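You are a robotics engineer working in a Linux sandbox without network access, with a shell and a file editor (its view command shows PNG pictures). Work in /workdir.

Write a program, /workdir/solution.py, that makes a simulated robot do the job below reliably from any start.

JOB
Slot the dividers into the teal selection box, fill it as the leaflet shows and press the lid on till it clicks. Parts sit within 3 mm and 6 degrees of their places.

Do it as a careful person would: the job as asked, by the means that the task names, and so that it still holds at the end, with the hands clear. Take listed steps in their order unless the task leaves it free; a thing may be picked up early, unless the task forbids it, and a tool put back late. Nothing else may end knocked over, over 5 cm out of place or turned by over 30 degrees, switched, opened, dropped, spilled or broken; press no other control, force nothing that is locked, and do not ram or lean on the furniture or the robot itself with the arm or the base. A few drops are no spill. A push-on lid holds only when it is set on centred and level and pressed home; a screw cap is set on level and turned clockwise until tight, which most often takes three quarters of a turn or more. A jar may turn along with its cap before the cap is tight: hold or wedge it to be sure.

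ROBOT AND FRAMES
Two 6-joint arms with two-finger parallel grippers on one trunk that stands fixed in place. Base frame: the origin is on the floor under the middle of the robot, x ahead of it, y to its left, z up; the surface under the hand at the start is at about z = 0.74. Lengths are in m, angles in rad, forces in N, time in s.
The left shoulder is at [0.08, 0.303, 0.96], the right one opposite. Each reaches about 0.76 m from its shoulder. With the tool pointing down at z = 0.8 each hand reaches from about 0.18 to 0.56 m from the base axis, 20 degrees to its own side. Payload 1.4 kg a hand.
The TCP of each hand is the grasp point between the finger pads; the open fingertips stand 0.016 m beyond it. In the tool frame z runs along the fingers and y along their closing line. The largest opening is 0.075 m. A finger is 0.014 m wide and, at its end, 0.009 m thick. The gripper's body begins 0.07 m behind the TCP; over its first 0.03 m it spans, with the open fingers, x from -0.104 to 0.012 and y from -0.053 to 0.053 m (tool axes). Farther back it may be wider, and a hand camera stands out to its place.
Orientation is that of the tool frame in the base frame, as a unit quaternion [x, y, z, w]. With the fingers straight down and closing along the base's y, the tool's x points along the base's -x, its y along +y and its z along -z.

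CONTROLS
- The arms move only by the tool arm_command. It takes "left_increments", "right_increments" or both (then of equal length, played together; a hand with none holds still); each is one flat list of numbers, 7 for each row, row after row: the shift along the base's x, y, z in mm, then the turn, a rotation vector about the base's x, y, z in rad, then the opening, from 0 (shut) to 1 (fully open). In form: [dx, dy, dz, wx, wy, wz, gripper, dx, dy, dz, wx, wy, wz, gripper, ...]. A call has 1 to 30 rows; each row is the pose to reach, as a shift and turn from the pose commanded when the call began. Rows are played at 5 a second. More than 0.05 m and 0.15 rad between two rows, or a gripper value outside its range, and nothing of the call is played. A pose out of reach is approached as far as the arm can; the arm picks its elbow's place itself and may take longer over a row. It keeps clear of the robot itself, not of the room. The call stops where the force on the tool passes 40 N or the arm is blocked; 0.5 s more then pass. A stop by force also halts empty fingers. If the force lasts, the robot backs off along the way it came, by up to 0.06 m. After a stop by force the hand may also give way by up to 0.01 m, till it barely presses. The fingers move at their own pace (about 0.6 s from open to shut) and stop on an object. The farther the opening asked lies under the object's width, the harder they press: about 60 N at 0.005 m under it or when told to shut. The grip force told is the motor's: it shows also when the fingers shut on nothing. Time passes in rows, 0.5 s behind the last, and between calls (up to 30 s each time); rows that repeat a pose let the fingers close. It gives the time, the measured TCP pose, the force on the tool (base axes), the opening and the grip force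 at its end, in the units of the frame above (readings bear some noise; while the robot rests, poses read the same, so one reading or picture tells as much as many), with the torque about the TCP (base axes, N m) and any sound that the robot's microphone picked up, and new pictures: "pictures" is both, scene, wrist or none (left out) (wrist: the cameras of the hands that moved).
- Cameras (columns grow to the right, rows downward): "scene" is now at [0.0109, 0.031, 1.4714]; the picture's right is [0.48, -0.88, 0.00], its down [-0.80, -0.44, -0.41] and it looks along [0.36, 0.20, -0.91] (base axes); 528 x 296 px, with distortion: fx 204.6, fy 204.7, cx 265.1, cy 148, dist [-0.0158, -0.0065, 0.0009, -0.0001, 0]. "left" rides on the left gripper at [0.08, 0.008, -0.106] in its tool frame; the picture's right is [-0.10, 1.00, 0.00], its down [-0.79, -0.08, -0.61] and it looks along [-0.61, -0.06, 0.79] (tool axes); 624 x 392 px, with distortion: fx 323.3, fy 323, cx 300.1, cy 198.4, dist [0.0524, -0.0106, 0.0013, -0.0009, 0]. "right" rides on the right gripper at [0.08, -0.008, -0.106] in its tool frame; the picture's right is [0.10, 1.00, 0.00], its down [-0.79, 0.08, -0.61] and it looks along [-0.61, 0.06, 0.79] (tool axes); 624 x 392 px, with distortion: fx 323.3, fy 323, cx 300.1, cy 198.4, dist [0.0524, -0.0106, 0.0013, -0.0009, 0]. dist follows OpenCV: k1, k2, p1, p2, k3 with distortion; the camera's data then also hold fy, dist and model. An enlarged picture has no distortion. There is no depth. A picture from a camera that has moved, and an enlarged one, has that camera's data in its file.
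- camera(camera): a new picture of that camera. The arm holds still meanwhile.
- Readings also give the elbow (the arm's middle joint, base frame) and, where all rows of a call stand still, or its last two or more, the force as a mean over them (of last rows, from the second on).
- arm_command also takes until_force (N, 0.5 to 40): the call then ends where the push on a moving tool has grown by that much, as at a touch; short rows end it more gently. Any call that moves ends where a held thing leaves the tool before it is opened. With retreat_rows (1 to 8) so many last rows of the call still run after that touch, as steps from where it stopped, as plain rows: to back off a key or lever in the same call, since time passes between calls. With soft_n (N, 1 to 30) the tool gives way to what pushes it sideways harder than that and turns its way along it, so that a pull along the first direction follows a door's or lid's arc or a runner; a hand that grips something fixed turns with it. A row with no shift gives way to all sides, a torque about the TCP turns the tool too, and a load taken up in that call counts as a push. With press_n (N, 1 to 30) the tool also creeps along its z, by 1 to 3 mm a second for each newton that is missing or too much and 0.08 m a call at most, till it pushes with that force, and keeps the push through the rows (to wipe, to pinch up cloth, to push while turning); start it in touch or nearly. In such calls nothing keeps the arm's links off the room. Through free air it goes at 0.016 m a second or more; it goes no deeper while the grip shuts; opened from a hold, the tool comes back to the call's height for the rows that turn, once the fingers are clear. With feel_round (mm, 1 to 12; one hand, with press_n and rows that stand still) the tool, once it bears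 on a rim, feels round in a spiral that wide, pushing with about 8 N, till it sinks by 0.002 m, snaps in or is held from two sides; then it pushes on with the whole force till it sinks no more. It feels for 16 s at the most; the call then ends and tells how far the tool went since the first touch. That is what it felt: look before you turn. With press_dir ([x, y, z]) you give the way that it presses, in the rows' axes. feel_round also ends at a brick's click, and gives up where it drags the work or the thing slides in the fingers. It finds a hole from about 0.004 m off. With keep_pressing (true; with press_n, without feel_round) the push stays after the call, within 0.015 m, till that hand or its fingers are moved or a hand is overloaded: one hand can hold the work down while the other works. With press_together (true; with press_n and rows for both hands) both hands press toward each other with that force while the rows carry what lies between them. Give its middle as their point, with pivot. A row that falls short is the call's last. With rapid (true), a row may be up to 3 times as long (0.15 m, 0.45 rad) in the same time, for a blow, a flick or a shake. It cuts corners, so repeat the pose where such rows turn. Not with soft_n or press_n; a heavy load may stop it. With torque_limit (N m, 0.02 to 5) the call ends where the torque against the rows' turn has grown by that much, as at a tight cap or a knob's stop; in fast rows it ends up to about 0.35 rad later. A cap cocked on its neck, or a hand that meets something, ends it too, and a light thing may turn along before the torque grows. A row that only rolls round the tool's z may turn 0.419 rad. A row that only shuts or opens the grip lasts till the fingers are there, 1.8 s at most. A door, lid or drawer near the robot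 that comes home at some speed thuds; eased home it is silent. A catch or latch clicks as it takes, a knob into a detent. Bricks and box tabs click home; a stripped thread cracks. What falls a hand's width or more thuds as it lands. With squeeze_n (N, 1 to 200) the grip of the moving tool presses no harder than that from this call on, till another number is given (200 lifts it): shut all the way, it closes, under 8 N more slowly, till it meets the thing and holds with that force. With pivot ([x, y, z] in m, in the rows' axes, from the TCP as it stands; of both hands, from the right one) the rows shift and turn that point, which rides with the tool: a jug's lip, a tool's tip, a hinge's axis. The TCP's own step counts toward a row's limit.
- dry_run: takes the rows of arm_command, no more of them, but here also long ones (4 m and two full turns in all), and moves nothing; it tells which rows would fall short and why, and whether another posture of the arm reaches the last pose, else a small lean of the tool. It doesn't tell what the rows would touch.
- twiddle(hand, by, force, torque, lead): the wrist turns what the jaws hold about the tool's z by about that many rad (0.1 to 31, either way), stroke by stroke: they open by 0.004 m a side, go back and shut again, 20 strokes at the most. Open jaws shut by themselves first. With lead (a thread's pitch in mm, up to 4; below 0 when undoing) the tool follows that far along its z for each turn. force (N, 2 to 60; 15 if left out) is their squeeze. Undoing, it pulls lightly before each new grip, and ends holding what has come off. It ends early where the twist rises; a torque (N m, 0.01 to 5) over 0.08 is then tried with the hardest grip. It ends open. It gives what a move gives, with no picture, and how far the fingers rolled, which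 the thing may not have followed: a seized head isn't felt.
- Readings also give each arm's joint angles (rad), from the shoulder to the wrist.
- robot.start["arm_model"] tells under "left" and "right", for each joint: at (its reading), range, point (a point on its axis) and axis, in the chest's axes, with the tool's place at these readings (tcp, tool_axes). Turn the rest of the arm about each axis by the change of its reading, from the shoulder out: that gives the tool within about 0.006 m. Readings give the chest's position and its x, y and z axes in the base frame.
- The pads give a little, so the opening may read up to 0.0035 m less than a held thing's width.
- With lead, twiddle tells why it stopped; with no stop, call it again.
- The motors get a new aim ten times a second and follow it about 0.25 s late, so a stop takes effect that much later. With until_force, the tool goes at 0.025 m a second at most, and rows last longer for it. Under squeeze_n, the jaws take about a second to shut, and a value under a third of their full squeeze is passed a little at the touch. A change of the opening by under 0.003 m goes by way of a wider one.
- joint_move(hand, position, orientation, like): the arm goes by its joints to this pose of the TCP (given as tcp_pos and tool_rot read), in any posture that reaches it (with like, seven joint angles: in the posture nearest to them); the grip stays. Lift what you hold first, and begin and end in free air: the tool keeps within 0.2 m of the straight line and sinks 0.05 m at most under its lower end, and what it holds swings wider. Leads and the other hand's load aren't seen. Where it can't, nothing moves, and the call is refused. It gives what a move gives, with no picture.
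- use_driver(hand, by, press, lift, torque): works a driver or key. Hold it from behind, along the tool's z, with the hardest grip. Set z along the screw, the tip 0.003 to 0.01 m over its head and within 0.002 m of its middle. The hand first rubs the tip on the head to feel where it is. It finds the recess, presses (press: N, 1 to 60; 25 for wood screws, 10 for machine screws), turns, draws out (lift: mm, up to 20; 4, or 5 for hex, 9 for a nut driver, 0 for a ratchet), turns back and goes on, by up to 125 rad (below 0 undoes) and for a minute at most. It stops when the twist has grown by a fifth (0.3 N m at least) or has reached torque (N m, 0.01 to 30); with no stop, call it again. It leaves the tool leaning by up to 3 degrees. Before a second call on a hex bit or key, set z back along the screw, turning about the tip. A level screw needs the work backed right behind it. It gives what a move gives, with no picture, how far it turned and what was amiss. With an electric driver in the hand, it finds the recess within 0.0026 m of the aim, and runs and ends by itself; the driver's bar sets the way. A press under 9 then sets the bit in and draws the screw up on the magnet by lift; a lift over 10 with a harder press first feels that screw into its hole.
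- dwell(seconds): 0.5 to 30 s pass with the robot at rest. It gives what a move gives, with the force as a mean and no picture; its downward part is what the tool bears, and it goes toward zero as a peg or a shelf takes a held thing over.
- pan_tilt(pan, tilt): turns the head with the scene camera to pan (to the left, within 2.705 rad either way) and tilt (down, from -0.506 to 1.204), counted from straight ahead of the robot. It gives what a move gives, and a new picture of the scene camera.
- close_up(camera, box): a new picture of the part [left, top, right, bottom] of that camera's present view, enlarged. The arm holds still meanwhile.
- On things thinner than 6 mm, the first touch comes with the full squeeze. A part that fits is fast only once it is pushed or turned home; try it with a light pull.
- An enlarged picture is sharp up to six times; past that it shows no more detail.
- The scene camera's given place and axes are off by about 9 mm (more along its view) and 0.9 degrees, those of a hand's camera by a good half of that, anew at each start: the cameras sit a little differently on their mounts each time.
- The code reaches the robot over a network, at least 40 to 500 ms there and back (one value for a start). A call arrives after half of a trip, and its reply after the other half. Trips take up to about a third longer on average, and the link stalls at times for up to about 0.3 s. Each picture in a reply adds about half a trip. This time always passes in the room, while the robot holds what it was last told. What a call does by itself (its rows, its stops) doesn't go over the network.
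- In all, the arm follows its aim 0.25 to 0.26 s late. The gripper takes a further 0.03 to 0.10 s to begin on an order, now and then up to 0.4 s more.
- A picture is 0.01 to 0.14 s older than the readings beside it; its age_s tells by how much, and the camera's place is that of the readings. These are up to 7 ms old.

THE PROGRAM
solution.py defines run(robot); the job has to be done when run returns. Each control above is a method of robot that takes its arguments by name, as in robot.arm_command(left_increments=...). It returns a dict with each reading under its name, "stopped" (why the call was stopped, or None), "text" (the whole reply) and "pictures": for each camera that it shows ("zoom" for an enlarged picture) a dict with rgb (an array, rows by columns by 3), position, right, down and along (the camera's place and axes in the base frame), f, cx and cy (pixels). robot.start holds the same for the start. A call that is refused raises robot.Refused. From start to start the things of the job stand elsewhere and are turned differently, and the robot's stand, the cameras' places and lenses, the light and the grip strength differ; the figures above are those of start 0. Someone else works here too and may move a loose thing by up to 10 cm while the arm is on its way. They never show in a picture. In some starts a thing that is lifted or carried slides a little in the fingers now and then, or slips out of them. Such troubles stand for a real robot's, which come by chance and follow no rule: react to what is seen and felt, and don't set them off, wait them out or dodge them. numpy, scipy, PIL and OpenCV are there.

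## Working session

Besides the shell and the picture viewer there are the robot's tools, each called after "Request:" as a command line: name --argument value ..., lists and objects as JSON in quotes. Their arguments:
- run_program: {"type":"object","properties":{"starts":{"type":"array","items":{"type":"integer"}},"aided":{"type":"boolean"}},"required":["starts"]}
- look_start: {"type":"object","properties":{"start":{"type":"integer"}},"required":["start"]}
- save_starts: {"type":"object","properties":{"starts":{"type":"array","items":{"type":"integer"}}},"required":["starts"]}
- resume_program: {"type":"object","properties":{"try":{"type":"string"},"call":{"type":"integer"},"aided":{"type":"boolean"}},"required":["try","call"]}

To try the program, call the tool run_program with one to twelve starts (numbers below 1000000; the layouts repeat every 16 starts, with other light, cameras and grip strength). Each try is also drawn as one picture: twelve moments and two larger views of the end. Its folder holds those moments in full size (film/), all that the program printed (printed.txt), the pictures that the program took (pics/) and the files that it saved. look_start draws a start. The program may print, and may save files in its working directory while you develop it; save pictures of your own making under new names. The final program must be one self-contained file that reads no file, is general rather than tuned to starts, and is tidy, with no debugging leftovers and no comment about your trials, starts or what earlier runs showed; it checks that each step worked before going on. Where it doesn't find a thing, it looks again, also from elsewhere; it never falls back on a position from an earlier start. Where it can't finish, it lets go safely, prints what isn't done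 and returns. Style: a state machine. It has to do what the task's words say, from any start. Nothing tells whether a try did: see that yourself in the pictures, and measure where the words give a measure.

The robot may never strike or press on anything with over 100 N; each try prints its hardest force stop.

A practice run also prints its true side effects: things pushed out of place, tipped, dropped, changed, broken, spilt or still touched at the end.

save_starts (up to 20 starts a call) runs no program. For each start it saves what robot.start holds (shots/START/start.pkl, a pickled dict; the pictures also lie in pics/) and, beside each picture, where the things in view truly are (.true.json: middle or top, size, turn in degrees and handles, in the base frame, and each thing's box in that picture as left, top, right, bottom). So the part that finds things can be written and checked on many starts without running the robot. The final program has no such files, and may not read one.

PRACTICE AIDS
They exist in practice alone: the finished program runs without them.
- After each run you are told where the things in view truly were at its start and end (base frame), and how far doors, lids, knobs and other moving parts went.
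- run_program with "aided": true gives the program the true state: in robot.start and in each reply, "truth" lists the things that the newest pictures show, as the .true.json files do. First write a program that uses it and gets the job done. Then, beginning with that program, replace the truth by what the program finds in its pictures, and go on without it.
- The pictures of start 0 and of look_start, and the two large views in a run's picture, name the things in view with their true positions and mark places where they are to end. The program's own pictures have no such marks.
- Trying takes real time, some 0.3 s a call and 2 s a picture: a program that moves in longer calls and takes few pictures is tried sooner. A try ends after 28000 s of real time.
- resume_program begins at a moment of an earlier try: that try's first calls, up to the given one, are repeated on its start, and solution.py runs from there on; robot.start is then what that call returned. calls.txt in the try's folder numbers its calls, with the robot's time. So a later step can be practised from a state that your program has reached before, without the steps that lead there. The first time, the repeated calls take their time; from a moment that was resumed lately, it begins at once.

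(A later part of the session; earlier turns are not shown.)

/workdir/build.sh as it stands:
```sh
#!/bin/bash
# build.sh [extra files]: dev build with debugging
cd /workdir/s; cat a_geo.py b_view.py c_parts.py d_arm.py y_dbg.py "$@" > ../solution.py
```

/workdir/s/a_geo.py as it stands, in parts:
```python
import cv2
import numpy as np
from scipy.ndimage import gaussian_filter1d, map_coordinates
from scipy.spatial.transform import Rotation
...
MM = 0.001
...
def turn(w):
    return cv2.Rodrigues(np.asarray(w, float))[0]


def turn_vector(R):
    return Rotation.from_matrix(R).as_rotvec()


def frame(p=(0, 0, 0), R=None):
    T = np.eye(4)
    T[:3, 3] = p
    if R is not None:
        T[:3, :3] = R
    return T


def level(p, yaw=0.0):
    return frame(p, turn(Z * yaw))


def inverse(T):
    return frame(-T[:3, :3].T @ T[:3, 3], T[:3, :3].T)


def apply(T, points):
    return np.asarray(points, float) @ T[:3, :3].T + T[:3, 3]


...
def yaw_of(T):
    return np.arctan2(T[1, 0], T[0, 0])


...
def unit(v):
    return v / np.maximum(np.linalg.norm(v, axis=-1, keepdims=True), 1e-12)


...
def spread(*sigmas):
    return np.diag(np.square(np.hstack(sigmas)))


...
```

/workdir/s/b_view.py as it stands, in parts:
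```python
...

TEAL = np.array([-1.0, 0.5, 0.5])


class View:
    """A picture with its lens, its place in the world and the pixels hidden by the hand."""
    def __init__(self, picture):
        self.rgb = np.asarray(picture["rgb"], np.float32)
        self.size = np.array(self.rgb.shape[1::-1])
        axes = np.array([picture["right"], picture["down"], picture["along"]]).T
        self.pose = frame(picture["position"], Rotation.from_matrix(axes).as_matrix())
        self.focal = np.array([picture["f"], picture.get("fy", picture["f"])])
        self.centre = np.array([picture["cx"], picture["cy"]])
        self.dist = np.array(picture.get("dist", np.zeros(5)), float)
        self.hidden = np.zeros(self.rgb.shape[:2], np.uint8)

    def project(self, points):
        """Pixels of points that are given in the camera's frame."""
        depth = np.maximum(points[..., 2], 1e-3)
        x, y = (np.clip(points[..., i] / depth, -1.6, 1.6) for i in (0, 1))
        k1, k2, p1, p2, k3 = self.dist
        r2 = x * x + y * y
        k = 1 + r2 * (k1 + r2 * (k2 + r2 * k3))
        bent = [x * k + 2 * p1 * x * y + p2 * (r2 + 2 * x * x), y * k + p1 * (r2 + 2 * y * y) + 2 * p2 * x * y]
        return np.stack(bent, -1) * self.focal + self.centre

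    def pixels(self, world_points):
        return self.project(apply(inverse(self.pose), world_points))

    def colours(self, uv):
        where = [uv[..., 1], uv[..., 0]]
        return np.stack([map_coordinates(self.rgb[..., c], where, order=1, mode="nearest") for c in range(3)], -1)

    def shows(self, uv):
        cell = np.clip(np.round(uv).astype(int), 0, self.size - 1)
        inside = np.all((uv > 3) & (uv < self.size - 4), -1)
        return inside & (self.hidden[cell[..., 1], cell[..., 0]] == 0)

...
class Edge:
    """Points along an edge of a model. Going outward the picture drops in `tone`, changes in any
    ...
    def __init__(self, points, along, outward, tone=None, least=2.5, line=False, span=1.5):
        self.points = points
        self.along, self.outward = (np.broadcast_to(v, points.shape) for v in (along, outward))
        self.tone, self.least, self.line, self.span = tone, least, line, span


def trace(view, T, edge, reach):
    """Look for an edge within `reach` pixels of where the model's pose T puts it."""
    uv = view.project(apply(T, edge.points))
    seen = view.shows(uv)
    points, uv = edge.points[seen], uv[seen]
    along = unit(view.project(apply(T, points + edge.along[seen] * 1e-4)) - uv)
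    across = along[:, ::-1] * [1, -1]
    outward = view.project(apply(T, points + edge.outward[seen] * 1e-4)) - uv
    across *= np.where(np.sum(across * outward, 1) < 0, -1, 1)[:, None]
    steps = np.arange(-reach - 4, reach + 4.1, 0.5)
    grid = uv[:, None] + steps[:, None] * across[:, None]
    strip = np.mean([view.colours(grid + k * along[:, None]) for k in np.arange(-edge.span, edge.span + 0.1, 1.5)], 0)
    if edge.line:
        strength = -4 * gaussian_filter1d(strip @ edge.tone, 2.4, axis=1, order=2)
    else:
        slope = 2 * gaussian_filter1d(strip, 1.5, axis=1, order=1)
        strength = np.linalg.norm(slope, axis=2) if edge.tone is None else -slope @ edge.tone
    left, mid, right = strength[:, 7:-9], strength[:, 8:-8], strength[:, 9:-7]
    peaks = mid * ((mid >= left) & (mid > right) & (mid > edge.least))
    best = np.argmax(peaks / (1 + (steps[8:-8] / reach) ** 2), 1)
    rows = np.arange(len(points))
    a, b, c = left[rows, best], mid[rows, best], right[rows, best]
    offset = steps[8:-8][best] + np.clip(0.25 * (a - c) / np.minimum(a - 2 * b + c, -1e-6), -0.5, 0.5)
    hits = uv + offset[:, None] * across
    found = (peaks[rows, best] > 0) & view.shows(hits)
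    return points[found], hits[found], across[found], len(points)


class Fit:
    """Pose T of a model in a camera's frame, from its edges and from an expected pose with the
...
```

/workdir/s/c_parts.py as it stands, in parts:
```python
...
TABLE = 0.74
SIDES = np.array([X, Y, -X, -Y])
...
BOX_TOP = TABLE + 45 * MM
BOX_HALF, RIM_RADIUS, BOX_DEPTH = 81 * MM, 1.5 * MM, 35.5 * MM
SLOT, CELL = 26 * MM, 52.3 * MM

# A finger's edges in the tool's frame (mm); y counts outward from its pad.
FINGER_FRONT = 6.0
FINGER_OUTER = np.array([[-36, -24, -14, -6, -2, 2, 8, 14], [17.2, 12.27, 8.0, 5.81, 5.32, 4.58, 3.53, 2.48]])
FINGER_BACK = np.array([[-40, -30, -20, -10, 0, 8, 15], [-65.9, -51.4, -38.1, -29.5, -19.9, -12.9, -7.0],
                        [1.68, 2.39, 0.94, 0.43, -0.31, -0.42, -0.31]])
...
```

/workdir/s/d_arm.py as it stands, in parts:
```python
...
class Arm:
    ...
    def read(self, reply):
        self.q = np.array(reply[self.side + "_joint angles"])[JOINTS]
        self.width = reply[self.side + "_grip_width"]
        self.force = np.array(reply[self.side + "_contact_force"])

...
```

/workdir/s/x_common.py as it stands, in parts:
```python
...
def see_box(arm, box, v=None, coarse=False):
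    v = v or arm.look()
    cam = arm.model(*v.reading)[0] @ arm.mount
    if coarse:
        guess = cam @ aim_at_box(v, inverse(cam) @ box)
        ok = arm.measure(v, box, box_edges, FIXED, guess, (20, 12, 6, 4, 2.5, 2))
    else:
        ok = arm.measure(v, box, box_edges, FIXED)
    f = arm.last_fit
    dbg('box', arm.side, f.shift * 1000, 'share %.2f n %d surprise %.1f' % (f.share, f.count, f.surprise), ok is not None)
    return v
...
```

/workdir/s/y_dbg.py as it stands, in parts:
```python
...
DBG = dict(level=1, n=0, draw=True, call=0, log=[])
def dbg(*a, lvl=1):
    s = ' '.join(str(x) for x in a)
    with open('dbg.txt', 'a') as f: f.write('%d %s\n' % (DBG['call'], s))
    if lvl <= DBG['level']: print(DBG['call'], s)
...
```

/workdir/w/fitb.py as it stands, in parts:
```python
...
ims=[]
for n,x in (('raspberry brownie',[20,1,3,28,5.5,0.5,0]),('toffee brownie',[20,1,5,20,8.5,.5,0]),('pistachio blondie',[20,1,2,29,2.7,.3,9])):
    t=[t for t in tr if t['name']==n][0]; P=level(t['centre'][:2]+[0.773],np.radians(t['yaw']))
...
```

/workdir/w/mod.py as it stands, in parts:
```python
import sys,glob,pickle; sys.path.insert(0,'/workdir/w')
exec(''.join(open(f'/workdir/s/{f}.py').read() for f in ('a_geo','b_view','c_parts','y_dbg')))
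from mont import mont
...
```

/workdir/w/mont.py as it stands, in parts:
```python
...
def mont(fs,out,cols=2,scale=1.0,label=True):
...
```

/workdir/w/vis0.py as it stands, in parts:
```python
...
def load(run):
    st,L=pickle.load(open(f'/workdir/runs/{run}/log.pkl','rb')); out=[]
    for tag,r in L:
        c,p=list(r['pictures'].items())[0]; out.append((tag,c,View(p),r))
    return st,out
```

View /workdir/w/a.png

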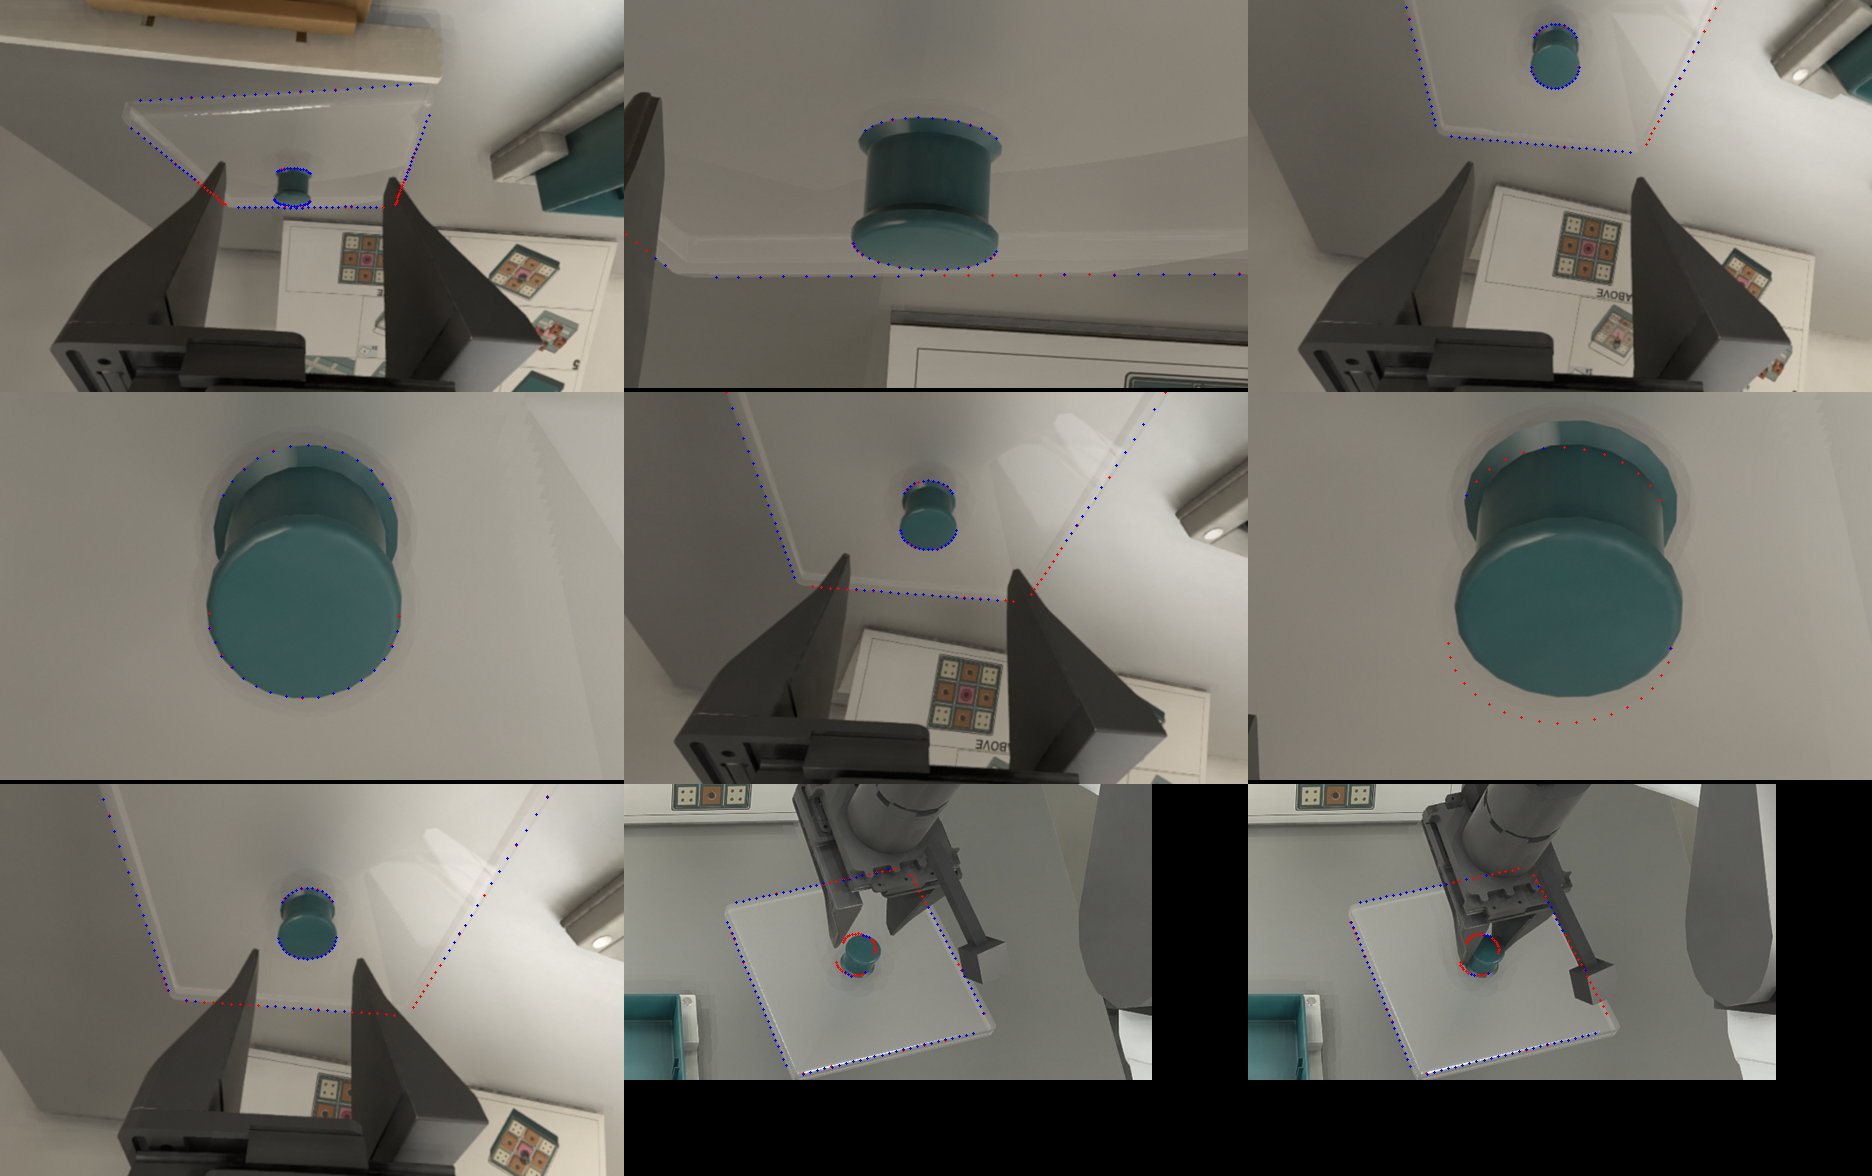

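```bash
cd /workdir/s; python3 - <<'E'
s=open('b_view.py').read()
s=s.replace('''TEAL = np.array([-1.0, 0.5, 0.5])
''','''TEAL = np.array([-1.0, 0.5, 0.5])
LIGHT = np.array([0.4, 0.3, 0.3])
''')
s=s.replace('''        self.hidden = np.zeros(self.rgb.shape[:2], np.uint8)

''','''        self.hidden = np.zeros(self.rgb.shape[:2], np.uint8)

    @cached_property
    def slopes(self):
        soft = cv2.GaussianBlur(self.rgb, (0, 0), 1.2)
        return np.stack(np.gradient(soft, axis=(1, 0)), -1)

    @cached_property
    def tints(self):
        """Redness, yellowness and lightness in logarithms, less the picture's colour cast."""
        tints = np.log(self.rgb + 10) @ np.float32([[1, 0, 1 / 3], [-1, 1, 1 / 3], [0, -1, 1 / 3]])
        hues, grey = tints[::4, ::4, :2].reshape(-1, 2), np.zeros(2)
        for radius in (0.25, 0.15, 0.1):
            near = np.linalg.norm(hues - grey, axis=1) < radius
            grey = np.median(hues[near], 0) if near.any() else grey
        return tints - np.float32([*grey, 0])

''')
s=s.replace('''def trace(view, T, edge, reach):
    """Look for an edge within `reach` pixels of where the model's pose T puts it."""
    uv = view.project(apply(T, edge.points))
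    seen = view.shows(uv)
    points, uv = edge.points[seen], uv[seen]
    along = unit(view.project(apply(T, points + edge.along[seen] * 1e-4)) - uv)
    across = along[:, ::-1] * [1, -1]
    outward = view.project(apply(T, points + edge.outward[seen] * 1e-4)) - uv
    across *= np.where(np.sum(across * outward, 1) < 0, -1, 1)[:, None]
''','''    def pictured(self, view, T):
        """The points that a view shows, their pixels, and the ways along and out across the edge."""
        uv = view.project(apply(T, self.points))
        seen = view.shows(uv)
        points, uv = self.points[seen], uv[seen]
        along = unit(view.project(apply(T, points + self.along[seen] * 1e-4)) - uv)
        across = along[:, ::-1] * [1, -1]
        outward = view.project(apply(T, points + self.outward[seen] * 1e-4)) - uv
        return points, uv, along, across * np.where(np.sum(across * outward, 1) < 0, -1, 1)[:, None]


def steps_to(span, step):
    count = int(round(span / step))
    return np.arange(-count, count + 1) * step


def search(view, T, model, *ranges):
    """The pose near T at which a model's edges stand out best. The ranges are (axis, values),
    with the axes of a twist: 0 to 2 shift and 3 to 5 turn."""
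    grids = [[np.zeros(1)] * 3, [np.zeros(1)] * 3]
    for axis, values in ranges:
        grids[axis // 3][axis % 3] = values
    shifts, spins = (np.stack(np.meshgrid(*grid), -1).reshape(-1, 3) for grid in grids)
    best = (-np.inf, T)
    for spin in spins:
        turned = T @ frame(R=turn(spin))
        votes, count = np.zeros(len(shifts)), 10
        for edge in model(inverse(turned)[:3, 3]):
            points, _, _, across = edge.pictured(view, turned)
            uv = view.project(apply(turned, points) + (shifts @ T[:3, :3].T)[:, None])
            cell = np.clip(np.round(uv).astype(int), 0, view.size - 1)
            slope = np.einsum("spcd,pd->spc", view.slopes[cell[..., 1], cell[..., 0]], across)
            strength = np.linalg.norm(slope, axis=2) if edge.tone is None else -slope @ edge.tone
            votes += np.sum(view.shows(uv) * strength / (np.abs(strength) + 3 * edge.least), 1)
            count += len(points)
        if votes.max() / count > best[0]:
            best = (votes.max() / count, T @ frame(shifts[np.argmax(votes)], turn(spin)))
    return best[1]


def trace(view, T, edge, reach):
    """Look for an edge within `reach` pixels of where the model's pose T puts it."""
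    points, uv, along, across = edge.pictured(view, T)
''')
s=s.replace('''        self.tone, self.least, self.line, self.span = tone, least, line, span


    def pictured''','''        self.tone, self.least, self.line, self.span = tone, least, line, span

    def pictured''')
open('b_view.py','w').write(s)
s=open('a_geo.py').read()
s=s.replace("import cv2\n","from functools import cached_property\n\nimport cv2\n",1)
open('a_geo.py','w').write(s)
E
cat > c2_find.py <<'E'
def circle(radius, z, angles, centre=(0, 0), **looks):
    out = np.c_[np.cos(angles), np.sin(angles), 0 * angles]
    return Edge(out * radius + [*centre, z], np.cross(Z, out), out, **looks)


def brownie_edges(eye, kind, width=BROWNIE):
    """The top's far edges, the layers of the near sides and the dots; `width` is that along y."""
    edges = []
    for normal in SIDES:
        along = np.cross(Z, normal)
        s = np.linspace(-16, 16, 13)[:, None] * MM * along
        beyond = eye @ normal - BROWNIE / 2
        if beyond > 0.11 * eye[2]:
            edges += [Edge(normal * BROWNIE / 2 - Z * depth + s, along, -Z) for depth in kind.layers]
        elif beyond < 0.025 * eye[2]:
            axis = normal * (BROWNIE / 2 - 1.1 * MM) - Z * 1.1 * MM
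            outward = unit(np.cross(axis - eye, along))
            outward *= np.sign(outward @ normal)
            edges.append(Edge(axis + outward * 1.1 * MM + s, along, outward, least=1.5))
    angles = np.linspace(0, 2 * np.pi, 8 if len(kind.dots) > 1 else 20, endpoint=False)
    edges += [circle(kind.dot_radius, 0.2 * MM, angles, dot, tone=-LIGHT) for dot in kind.dots]
    for edge in edges:
        edge.points = edge.points * [1, width / BROWNIE, 1]
    return edges


def divider_edges(eye, kind, racked=False):
    """The top's edges, and the lower edge and the ends where the eye sees the side."""
    s = np.linspace(-72, 72, 37)[:, None] * MM
    whole = s[np.abs(np.abs(s[:, 0]) - SLOT) > 5 * MM]
    half, near = DIVIDER / 2, Y * np.sign(eye[1])
    side_on = abs(eye[1]) > 0.2 * eye[2] and not racked
    edges = [Edge(whole * X - near * half[1], X, -near, LIGHT, 4)]
    if side_on:
        edges.append(Edge(whole * X + near * half[1] - Z * DIVIDER[2], X, -Z, LIGHT, 4))
    else:
        edges.append(Edge(whole * X + near * half[1], X, near, LIGHT, 4))
    for end in (X, -X):
        facing = eye @ end > half[0]
        if side_on:
            corner = end * half[0] + near * half[1] * (-1 if facing else 1)
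            edges.append(Edge(corner - Z * np.linspace(5, 17, 7)[:, None] * MM, Z, end, LIGHT, 4, span=0))
        else:
            corner = end * (half[0] - MM) - Z * (DIVIDER[2] - MM if facing else MM)
            edges.append(Edge(np.tile(corner, (4, 1)), Y, end, LIGHT, 3, span=0))
    return edges


def lid_edges(eye, kind=None):
    """The faint outline of the clear lid, and that of its knob."""
    edges = []
    for normal in SIDES:
        along = np.cross(Z, normal)
        beyond = eye @ normal - LID_HALF
        if abs(beyond) > 5 * MM:
            points = normal * LID_HALF - Z * (32.8 if beyond > 0 else 21.4) * MM
            edges.append(Edge(points + np.linspace(-74, 74, 25)[:, None] * MM * along, along, normal, LIGHT, 0.5, span=4.5))
    return edges + knob_edges(eye)


def knob_edges(eye):
    heading = np.arctan2(eye[1], eye[0])
    return [circle(13.55 * MM, -0.4 * MM, heading + np.pi + np.linspace(-1.6, 1.6, 19), tone=TEAL),
            circle(13.85 * MM, -21 * MM, heading + np.linspace(-1.1, 1.1, 13), tone=TEAL)]


class Kind:
    """A kind of part. A part's frame lies in the middle of its top."""

    def __init__(self, name, edges, **facts):
        self.name, self.edges = name, edges
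        self.__dict__.update(facts)

    def model(self, **options):
        return lambda eye: self.edges(eye, self, **options)


def brownie(name, layers, dot_radius, dots=((0, 0),)):
    return Kind(name, brownie_edges, layers=np.array(layers) * MM, dot_radius=dot_radius * MM, dots=np.array(dots) * MM)


NOTCH_UP = Kind("notch-up divider", divider_edges)
NOTCH_DOWN = Kind("notch-down divider", divider_edges)
RASPBERRY = brownie("raspberry brownie", (4.5, 28.9), 5.95)
TOFFEE = brownie("toffee brownie", (6.4, 21), 8.95)
PISTACHIO = brownie("pistachio blondie", (0.9, 28.9), 2.8, [(x, y) for x in (-9, 9) for y in (-9, 9)])
LID = Kind("lid", lid_edges)
DIVIDERS, BROWNIES = (NOTCH_UP, NOTCH_DOWN), (RASPBERRY, TOFFEE, PISTACHIO)


class Part:
    def __init__(self, kind, pose):
        self.kind, self.pose = kind, pose


# ---------------------------------------------------------------- finding things

class Plan:
    """The tints of some views, laid flat onto a level plane."""

    STEP = 1.5 * MM

    def __init__(self, views, height, low, high):
        self.views = views
        x, y = (np.arange(a, b, self.STEP) for a, b in zip(low, high))
        self.points = np.stack(np.broadcast_arrays(x[:, None], y, height), -1)
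        tints, nearest = np.zeros(self.points.shape, np.float32), np.zeros(self.points.shape[:2])
        for view in views:
            uv = view.pixels(self.points).astype(np.float32)
            inward = self.inward(view, uv)
            better = inward > nearest
            tints[better] = cv2.remap(view.tints, uv[..., 0], uv[..., 1], cv2.INTER_LINEAR)[better]
            nearest[better] = inward[better]
        self.red, self.yellow, self.light = np.moveaxis(tints, 2, 0)
        self.seen = nearest > 0

    @staticmethod
    def inward(view, uv):
        return np.min(np.minimum(uv, view.size - uv), -1) * view.shows(uv)

    def best_view(self, point):
        return max(self.views, key=lambda view: self.inward(view, view.pixels(point)))

    def mean(self, values, outer, inner=0.0):
        """The mean of the seen values in a ring round each point."""
        radius = np.hypot(*np.meshgrid(*[steps_to(outer, self.STEP)] * 2))
        ring = ((radius <= outer) & (radius >= inner)).astype(np.float32)
        total, weight = (cv2.filter2D(np.float32(v * self.seen), -1, ring) for v in (values, 1))
        return total / np.maximum(weight, 0.6 * ring.sum())

    def peaks(self, score, least, apart, most):
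        tops = np.argwhere((score > least) & (score >= maximum_filter(score, 5)))
        found = []
        for top in sorted(map(tuple, tops), key=lambda top: -score[top]):
            if all(np.linalg.norm(self.points[top] - other) > apart for other in found):
                found.append(self.points[top])
        return found[:most]


def ramp(values, start, full):
    return np.clip((values - start) / (full - start), 0, 1)


ROUGH = spread([3 * MM] * 2, 2 * MM, [0.01] * 2, 0.06)


def confirm(view, model, pose, least, *ranges):
    """Search for a model round a pose in the world and fit it. Returns its pose, or None."""
    guess = search(view, inverse(view.pose) @ pose, model, *ranges)
    fit = Fit(view, model, guess, ROUGH, reaches=(4, 2.5, 2))
    dbg("confirm", pose[:3, 3] * 1000, (view.pose @ fit.T)[:3, 3] * 1000, "share %.2f n %d" % (fit.share, fit.count), lvl=3)  #DBG
    if fit.share < least or fit.count < 20:
        return None
    found = view.pose @ fit.T
    return level(found[:3, 3], yaw_of(found))


def find_brownies(plan):
    pink = ramp(plan.red, 0.1, 0.25) * ramp(plan.yellow - 0.15 * plan.red, 0.08, -0.02)
    orange = ramp(plan.red, 0.1, 0.22) * ramp(plan.yellow, 0.03, 0.12)
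    dark_dot = ramp(plan.mean(plan.light, 17 * MM, 11 * MM) - plan.mean(plan.light, 7 * MM), -0.05, 0.15)
    green = plan.yellow - 1.5 * plan.red
    specks = ramp(plan.mean(green, 2.2 * MM) - plan.mean(green, 7 * MM, 4.5 * MM), 0.06, 0.25)
    pale = ramp(np.abs(plan.red), 0.2, 0.1)
    fours = []
    for yaw in np.arange(0, np.pi / 2, 0.13):
        shifts = [np.round(apply(level(0, yaw), [*dot, 0])[:2] / plan.STEP).astype(int) for dot in PISTACHIO.dots]
        fours.append(np.mean(np.sort([np.roll(specks, shift, (0, 1)) for shift in shifts], 0)[:3], 0))
    scores = {RASPBERRY: plan.mean(pink, 21 * MM),
              TOFFEE: plan.mean(orange, 20 * MM, 11 * MM) * dark_dot * (1 - 0.5 * plan.mean(orange, 7 * MM)),
              PISTACHIO: cv2.blur(np.max(fours, 0), (2, 2)) * plan.mean(pale, 18 * MM)}
    plan.scores = scores  #DBG
    near = steps_to(6 * MM, 1.5 * MM)
    for kind, score in scores.items():
        for point in plan.peaks(score, 0.4, 30 * MM, 7):
            pose = confirm(plan.best_view(point), kind.model(), level(point), 0.55,
                           (0, near), (1, near), (5, np.arange(0, np.pi / 2, 0.13)))
            if pose is not None:
                yield Part(kind, pose)


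def notch_of(view, pose):
    """The kind of a divider by the two dark gaps in its top, or None if its top isn't cream."""
    s = steps_to(45 * MM, 0.5 * MM)
    uv = view.pixels(apply(pose, s[:, None] * X))
    seen = view.shows(uv)
    red, _, light = (map_coordinates(view.tints[..., c], uv.T[::-1], order=1, mode="nearest") for c in range(3))
    if seen.mean() < 0.6 or abs(np.median(red[seen])) > 0.12:
        return None
    dips = np.where(seen, np.median(light[seen]) - gaussian_filter1d(light, 1.5), np.nan)
    gap = int(round(2 * SLOT / (0.5 * MM)))
    pairs = np.fmin(dips[:-gap], dips[gap:])[20:-20]
    dbg("notch", pose[:3, 3] * 1000, "%.2f" % np.nanmax(np.r_[pairs, 0]), lvl=3)  #DBG
    return NOTCH_UP if np.nanmax(np.r_[pairs, 0]) > 0.12 else NOTCH_DOWN


def find_dividers(plan):
    """The dividers that stand in the wooden rack."""
    wood = np.uint8((plan.red > 0.13) & (plan.yellow > 0.15))
    wood = cv2.morphologyEx(wood, cv2.MORPH_OPEN, np.ones((2, 2)))
    wood = cv2.morphologyEx(wood, cv2.MORPH_CLOSE, cv2.getStructuringElement(cv2.MORPH_ELLIPSE, (15, 15)))
    model = NOTCH_UP.model(racked=True)
    for outline in cv2.findContours(wood, cv2.RETR_EXTERNAL, cv2.CHAIN_APPROX_NONE)[0]:
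        (column, row), sides, angle = cv2.minAreaRect(outline)
        if not (55 * MM < min(sides) * plan.STEP and max(sides) * plan.STEP < 165 * MM):
            continue
        middle = plan.points[int(row), int(column)]
        view, found = plan.best_view(middle), []
        middle = view.pose[:3, 3] + (middle - view.pose[:3, 3]) * (view.pose[2, 3] - RACK_TOP) / (view.pose[2, 3] - middle[2])
        for yaw in (-np.radians(angle), np.pi / 2 - np.radians(angle)):
            for across in steps_to(66 * MM, 22 * MM):
                start = level([*middle[:2], RACKED_TOP], yaw) @ frame(Y * across)
                pose = confirm(view, model, start, 0.55, (0, steps_to(12 * MM, 3 * MM)),
                               (1, steps_to(12 * MM, MM)), (5, steps_to(0.12, 0.02)))
                if pose is not None and all(abs((inverse(other) @ pose)[1, 3]) > 20 * MM for other in found):
                    found.append(pose)
            if found:
                break
        for pose in found:
            kind = notch_of(view, pose)
            if kind is not None:
                yield Part(kind, pose)


def find_lid(plan):
    teal = ramp(plan.red, -0.12, -0.25)
    score = plan.mean(teal, 14 * MM) - 2 * plan.mean(teal, 50 * MM, 35 * MM)
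    near = steps_to(10 * MM, 1.5 * MM)
    for point in plan.peaks(score, 0.5, 30 * MM, 3):
        view = plan.best_view(point)
        knob = confirm(view, knob_edges, level(point), 0.65, (0, near), (1, near))
        if knob is not None:
            turned = search(view, inverse(view.pose) @ knob, lid_edges, (5, np.arange(0, np.pi / 2, 0.012)))
            yield Part(LID, level(knob[:3, 3], yaw_of(view.pose @ turned)))


def find_box(plan):
    teal = ramp(plan.red, -0.1, -0.22)
    score = plan.mean(teal, 85 * MM)
    for point in plan.peaks(score, 0.4, 0.1, 2):
        view, near = plan.best_view(point), steps_to(24 * MM, 2 * MM)
        guess = search(view, inverse(view.pose) @ level(point), box_edges, (0, near), (1, near), (5, steps_to(0.78, 0.03)))
        fit = Fit(view, box_edges, guess, spread([10 * MM] * 3, [0.015] * 3))
        if fit.share > 0.5:
            return view.pose @ fit.T
    return None


E
python3 - <<'E'
s=open('/workdir/s/c_parts.py').read()
s=s.replace("SLOT, CELL = 26 * MM, 52.3 * MM\n","""SLOT, CELL = 26 * MM, 52.3 * MM
DIVIDER = np.array([155, 3, 22]) * MM
BROWNIE, BROWNIE_HEIGHT = 40 * MM, 30 * MM
LID_HALF = 84.3 * MM
RACK_TOP, RACKED_TOP, TRAYED_TOP = TABLE + 12 * MM, TABLE + 30 * MM, TABLE + 33.5 * MM
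""")
open('/workdir/s/c_parts.py','w').write(s)
s=open('/workdir/s/a_geo.py').read()
s=s.replace("gaussian_filter1d, map_coordinates","gaussian_filter1d, map_coordinates, maximum_filter")
open('/workdir/s/a_geo.py','w').write(s)
s=open('/workdir/w/mod.py').read()
s=s.replace("'c_parts','y_dbg'","'c_parts','c2_find','y_dbg'")
open('/workdir/w/mod.py','w').write(s)
E
sed -i 's/c_parts.py d_arm.py/c_parts.py c2_find.py d_arm.py/' ../build.sh
cd ../w; cat > tf.py <<'E'
from mod import *
import time
def draw(views,parts,low,high,z=0.772,res=0.0014):
    xs=np.arange(high[0],low[0],-res); ys=np.arange(high[1],low[1],-res)
    P=np.stack(np.broadcast_arrays(xs[:,None],ys[None],z),-1); out=np.zeros(P.shape,np.float32); best=np.zeros(P.shape[:2])
    for v in views:
        uv=v.pixels(P).astype(np.float32); w=Plan.inward(v,uv)
        im=cv2.remap(v.rgb,uv[...,0],uv[...,1],cv2.INTER_LINEAR); m=w>best; out[m]=im[m]; best[m]=w[m]
    out=np.ascontiguousarray(out[...,::-1]).astype(np.uint8)
    for p in parts:
        h={'l':(.085,.085),'n':(.0775,.002)}.get(p.kind.name[0],(.02,.02)); col={'r':(255,0,255),'t':(0,0,255),'p':(0,200,0),'l':(255,0,0)}.get(p.kind.name[0],(255,0,0) if p.kind is NOTCH_UP else (0,0,255))
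        c=apply(p.pose,[[a*h[0],b*h[1],0] for a,b in((1,1),(1,-1),(-1,-1),(-1,1))]); cv2.polylines(out,[np.int32(np.round((np.array(high)-c[:,:2])[:,::-1]/res))],True,col,1)
    return out
if __name__=='__main__':
    ims=[]; low,high=(0.15,-0.52),(0.68,0.58); DBG['level']=int(sys.argv[1]) if len(sys.argv)>1 else 1
    for f in sorted(glob.glob('/workdir/runs/017_*/survey.pkl')):
        if len(sys.argv)>2 and sys.argv[2] not in f: continue
        V=[View(p) for p in pickle.load(open(f,'rb'))][1:]; t=time.time()
        b=find_box(Plan(V,BOX_TOP,low,high)); 
        if b is None: print(f,'no box'); continue
        print(f[-20:],b[:3,3]*1000,np.degrees(turn_vector(b[:3,:3])),'%.1f'%(time.time()-t))
        fix=level([*b[:2,3],BOX_TOP],yaw_of(b))@inverse(b)
        for v in V: v.pose=fix@v.pose
        pl=Plan(V,TRAYED_TOP,low,high); parts=[]
        for fn in (find_brownies,find_dividers,find_lid):
            t=time.time(); ps=list(fn(pl)); parts+=ps; print('  ',fn.__name__,'%.1f'%(time.time()-t),[p.kind.name[:7]+' %.0f'%(p.pose[2,3]*1000) for p in ps])
        ims.append(draw(V,parts,low,high))
    mont(ims,'a.png',2,1)
E
python3 tf.py
```

```text
_start103/survey.pkl [ 329.3 -112.6  776.2] [-0.   0.8  0.4] 5.3
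   find_brownies 5.2 ['raspber 773', 'toffee  774', 'toffee  774', 'toffee  774', 'toffee  774', 'toffee  774', 'pistach 774', 'pistach 773', 'pistach 774', 'pistach 773']
   find_dividers 10.3 ['notch-d 770', 'notch-d 770', 'notch-d 771', 'notch-u 771', 'notch-u 771']
   find_lid 1.5 ['lid 773']
_start105/survey.pkl [396.7  12.6 793.5] [ 1.2 -0.5  0.5] 5.4
   find_brownies 5.0 ['raspber 773', 'raspber 773', 'toffee  774', 'toffee  774', 'toffee  774', 'toffee  774', 'pistach 774', 'pistach 774', 'pistach 774', 'pistach 774']
   find_dividers 6.3 ['notch-d 770', 'notch-d 770', 'notch-u 771', 'notch-u 770']
   find_lid 1.4 ['lid 773']
/workdir/runs/017_start108/survey.pkl no box
_start109/survey.pkl [ 397.6 -117.8  788.2] [-0.3 -0.3 -0.2] 5.7
   find_brownies 4.3 ['raspber 773', 'toffee  774', 'toffee  774', 'toffee  774', 'pistach 774', 'pistach 774', 'pistach 774', 'pistach 773']
   find_dividers 2.3 ['notch-u 770', 'notch-u 770', 'notch-d 770', 'notch-d 770']
   find_lid 1.6 ['lid 774']
_start110/survey.pkl [ 397.3 -121.4  788.1] [-0.1  0.4 -0.2] 4.6
   find_brownies 5.4 ['raspber 773', 'toffee  774', 'toffee  773', 'toffee  773', 'toffee  773', 'pistach 773', 'pistach 774', 'pistach 773', 'pistach 773']
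   find_dividers 9.8 ['notch-d 770', 'notch-d 770', 'notch-u 770', 'notch-u 769']
   find_lid 1.6 ['lid 773']
_start111/survey.pkl [386.9  81.9 803.4] [ 0.1 -0.2 -0.9] 5.1
   find_brownies 4.2 ['raspber 773', 'toffee  774', 'toffee  774', 'toffee  774', 'toffee  773', 'pistach 774', 'pistach 774', 'pistach 774', 'pistach 774']
   find_dividers 4.1 ['notch-d 770', 'notch-d 770', 'notch-u 770', 'notch-u 770']
   find_lid 1.3 ['lid 773']
7_start96/survey.pkl [314.4  87.3 786.8] [-0.2 -0.6  0.2] 5.8
   find_brownies 4.1 ['raspber 773', 'toffee  774', 'toffee  773', 'toffee  773', 'toffee  773', 'pistach 773', 'pistach 774', 'pistach 774', 'pistach 774']
   find_dividers 3.0 ['notch-d 770', 'notch-d 770', 'notch-u 770', 'notch-u 770']
   find_lid 1.2 ['lid 773']
7_start99/survey.pkl [352.8  10.8 784.8] [1.  0.  0.8] 5.2
   find_brownies 4.9 ['raspber 772', 'toffee  774', 'toffee  774', 'toffee  773', 'toffee  774', 'toffee  774', 'pistach 773', 'pistach 774', 'pistach 774', 'pistach 773']
   find_dividers 2.1 ['notch-u 770', 'notch-u 770', 'notch-d 770', 'notch-d 770']
   find_lid 1.3 ['lid 773']
```

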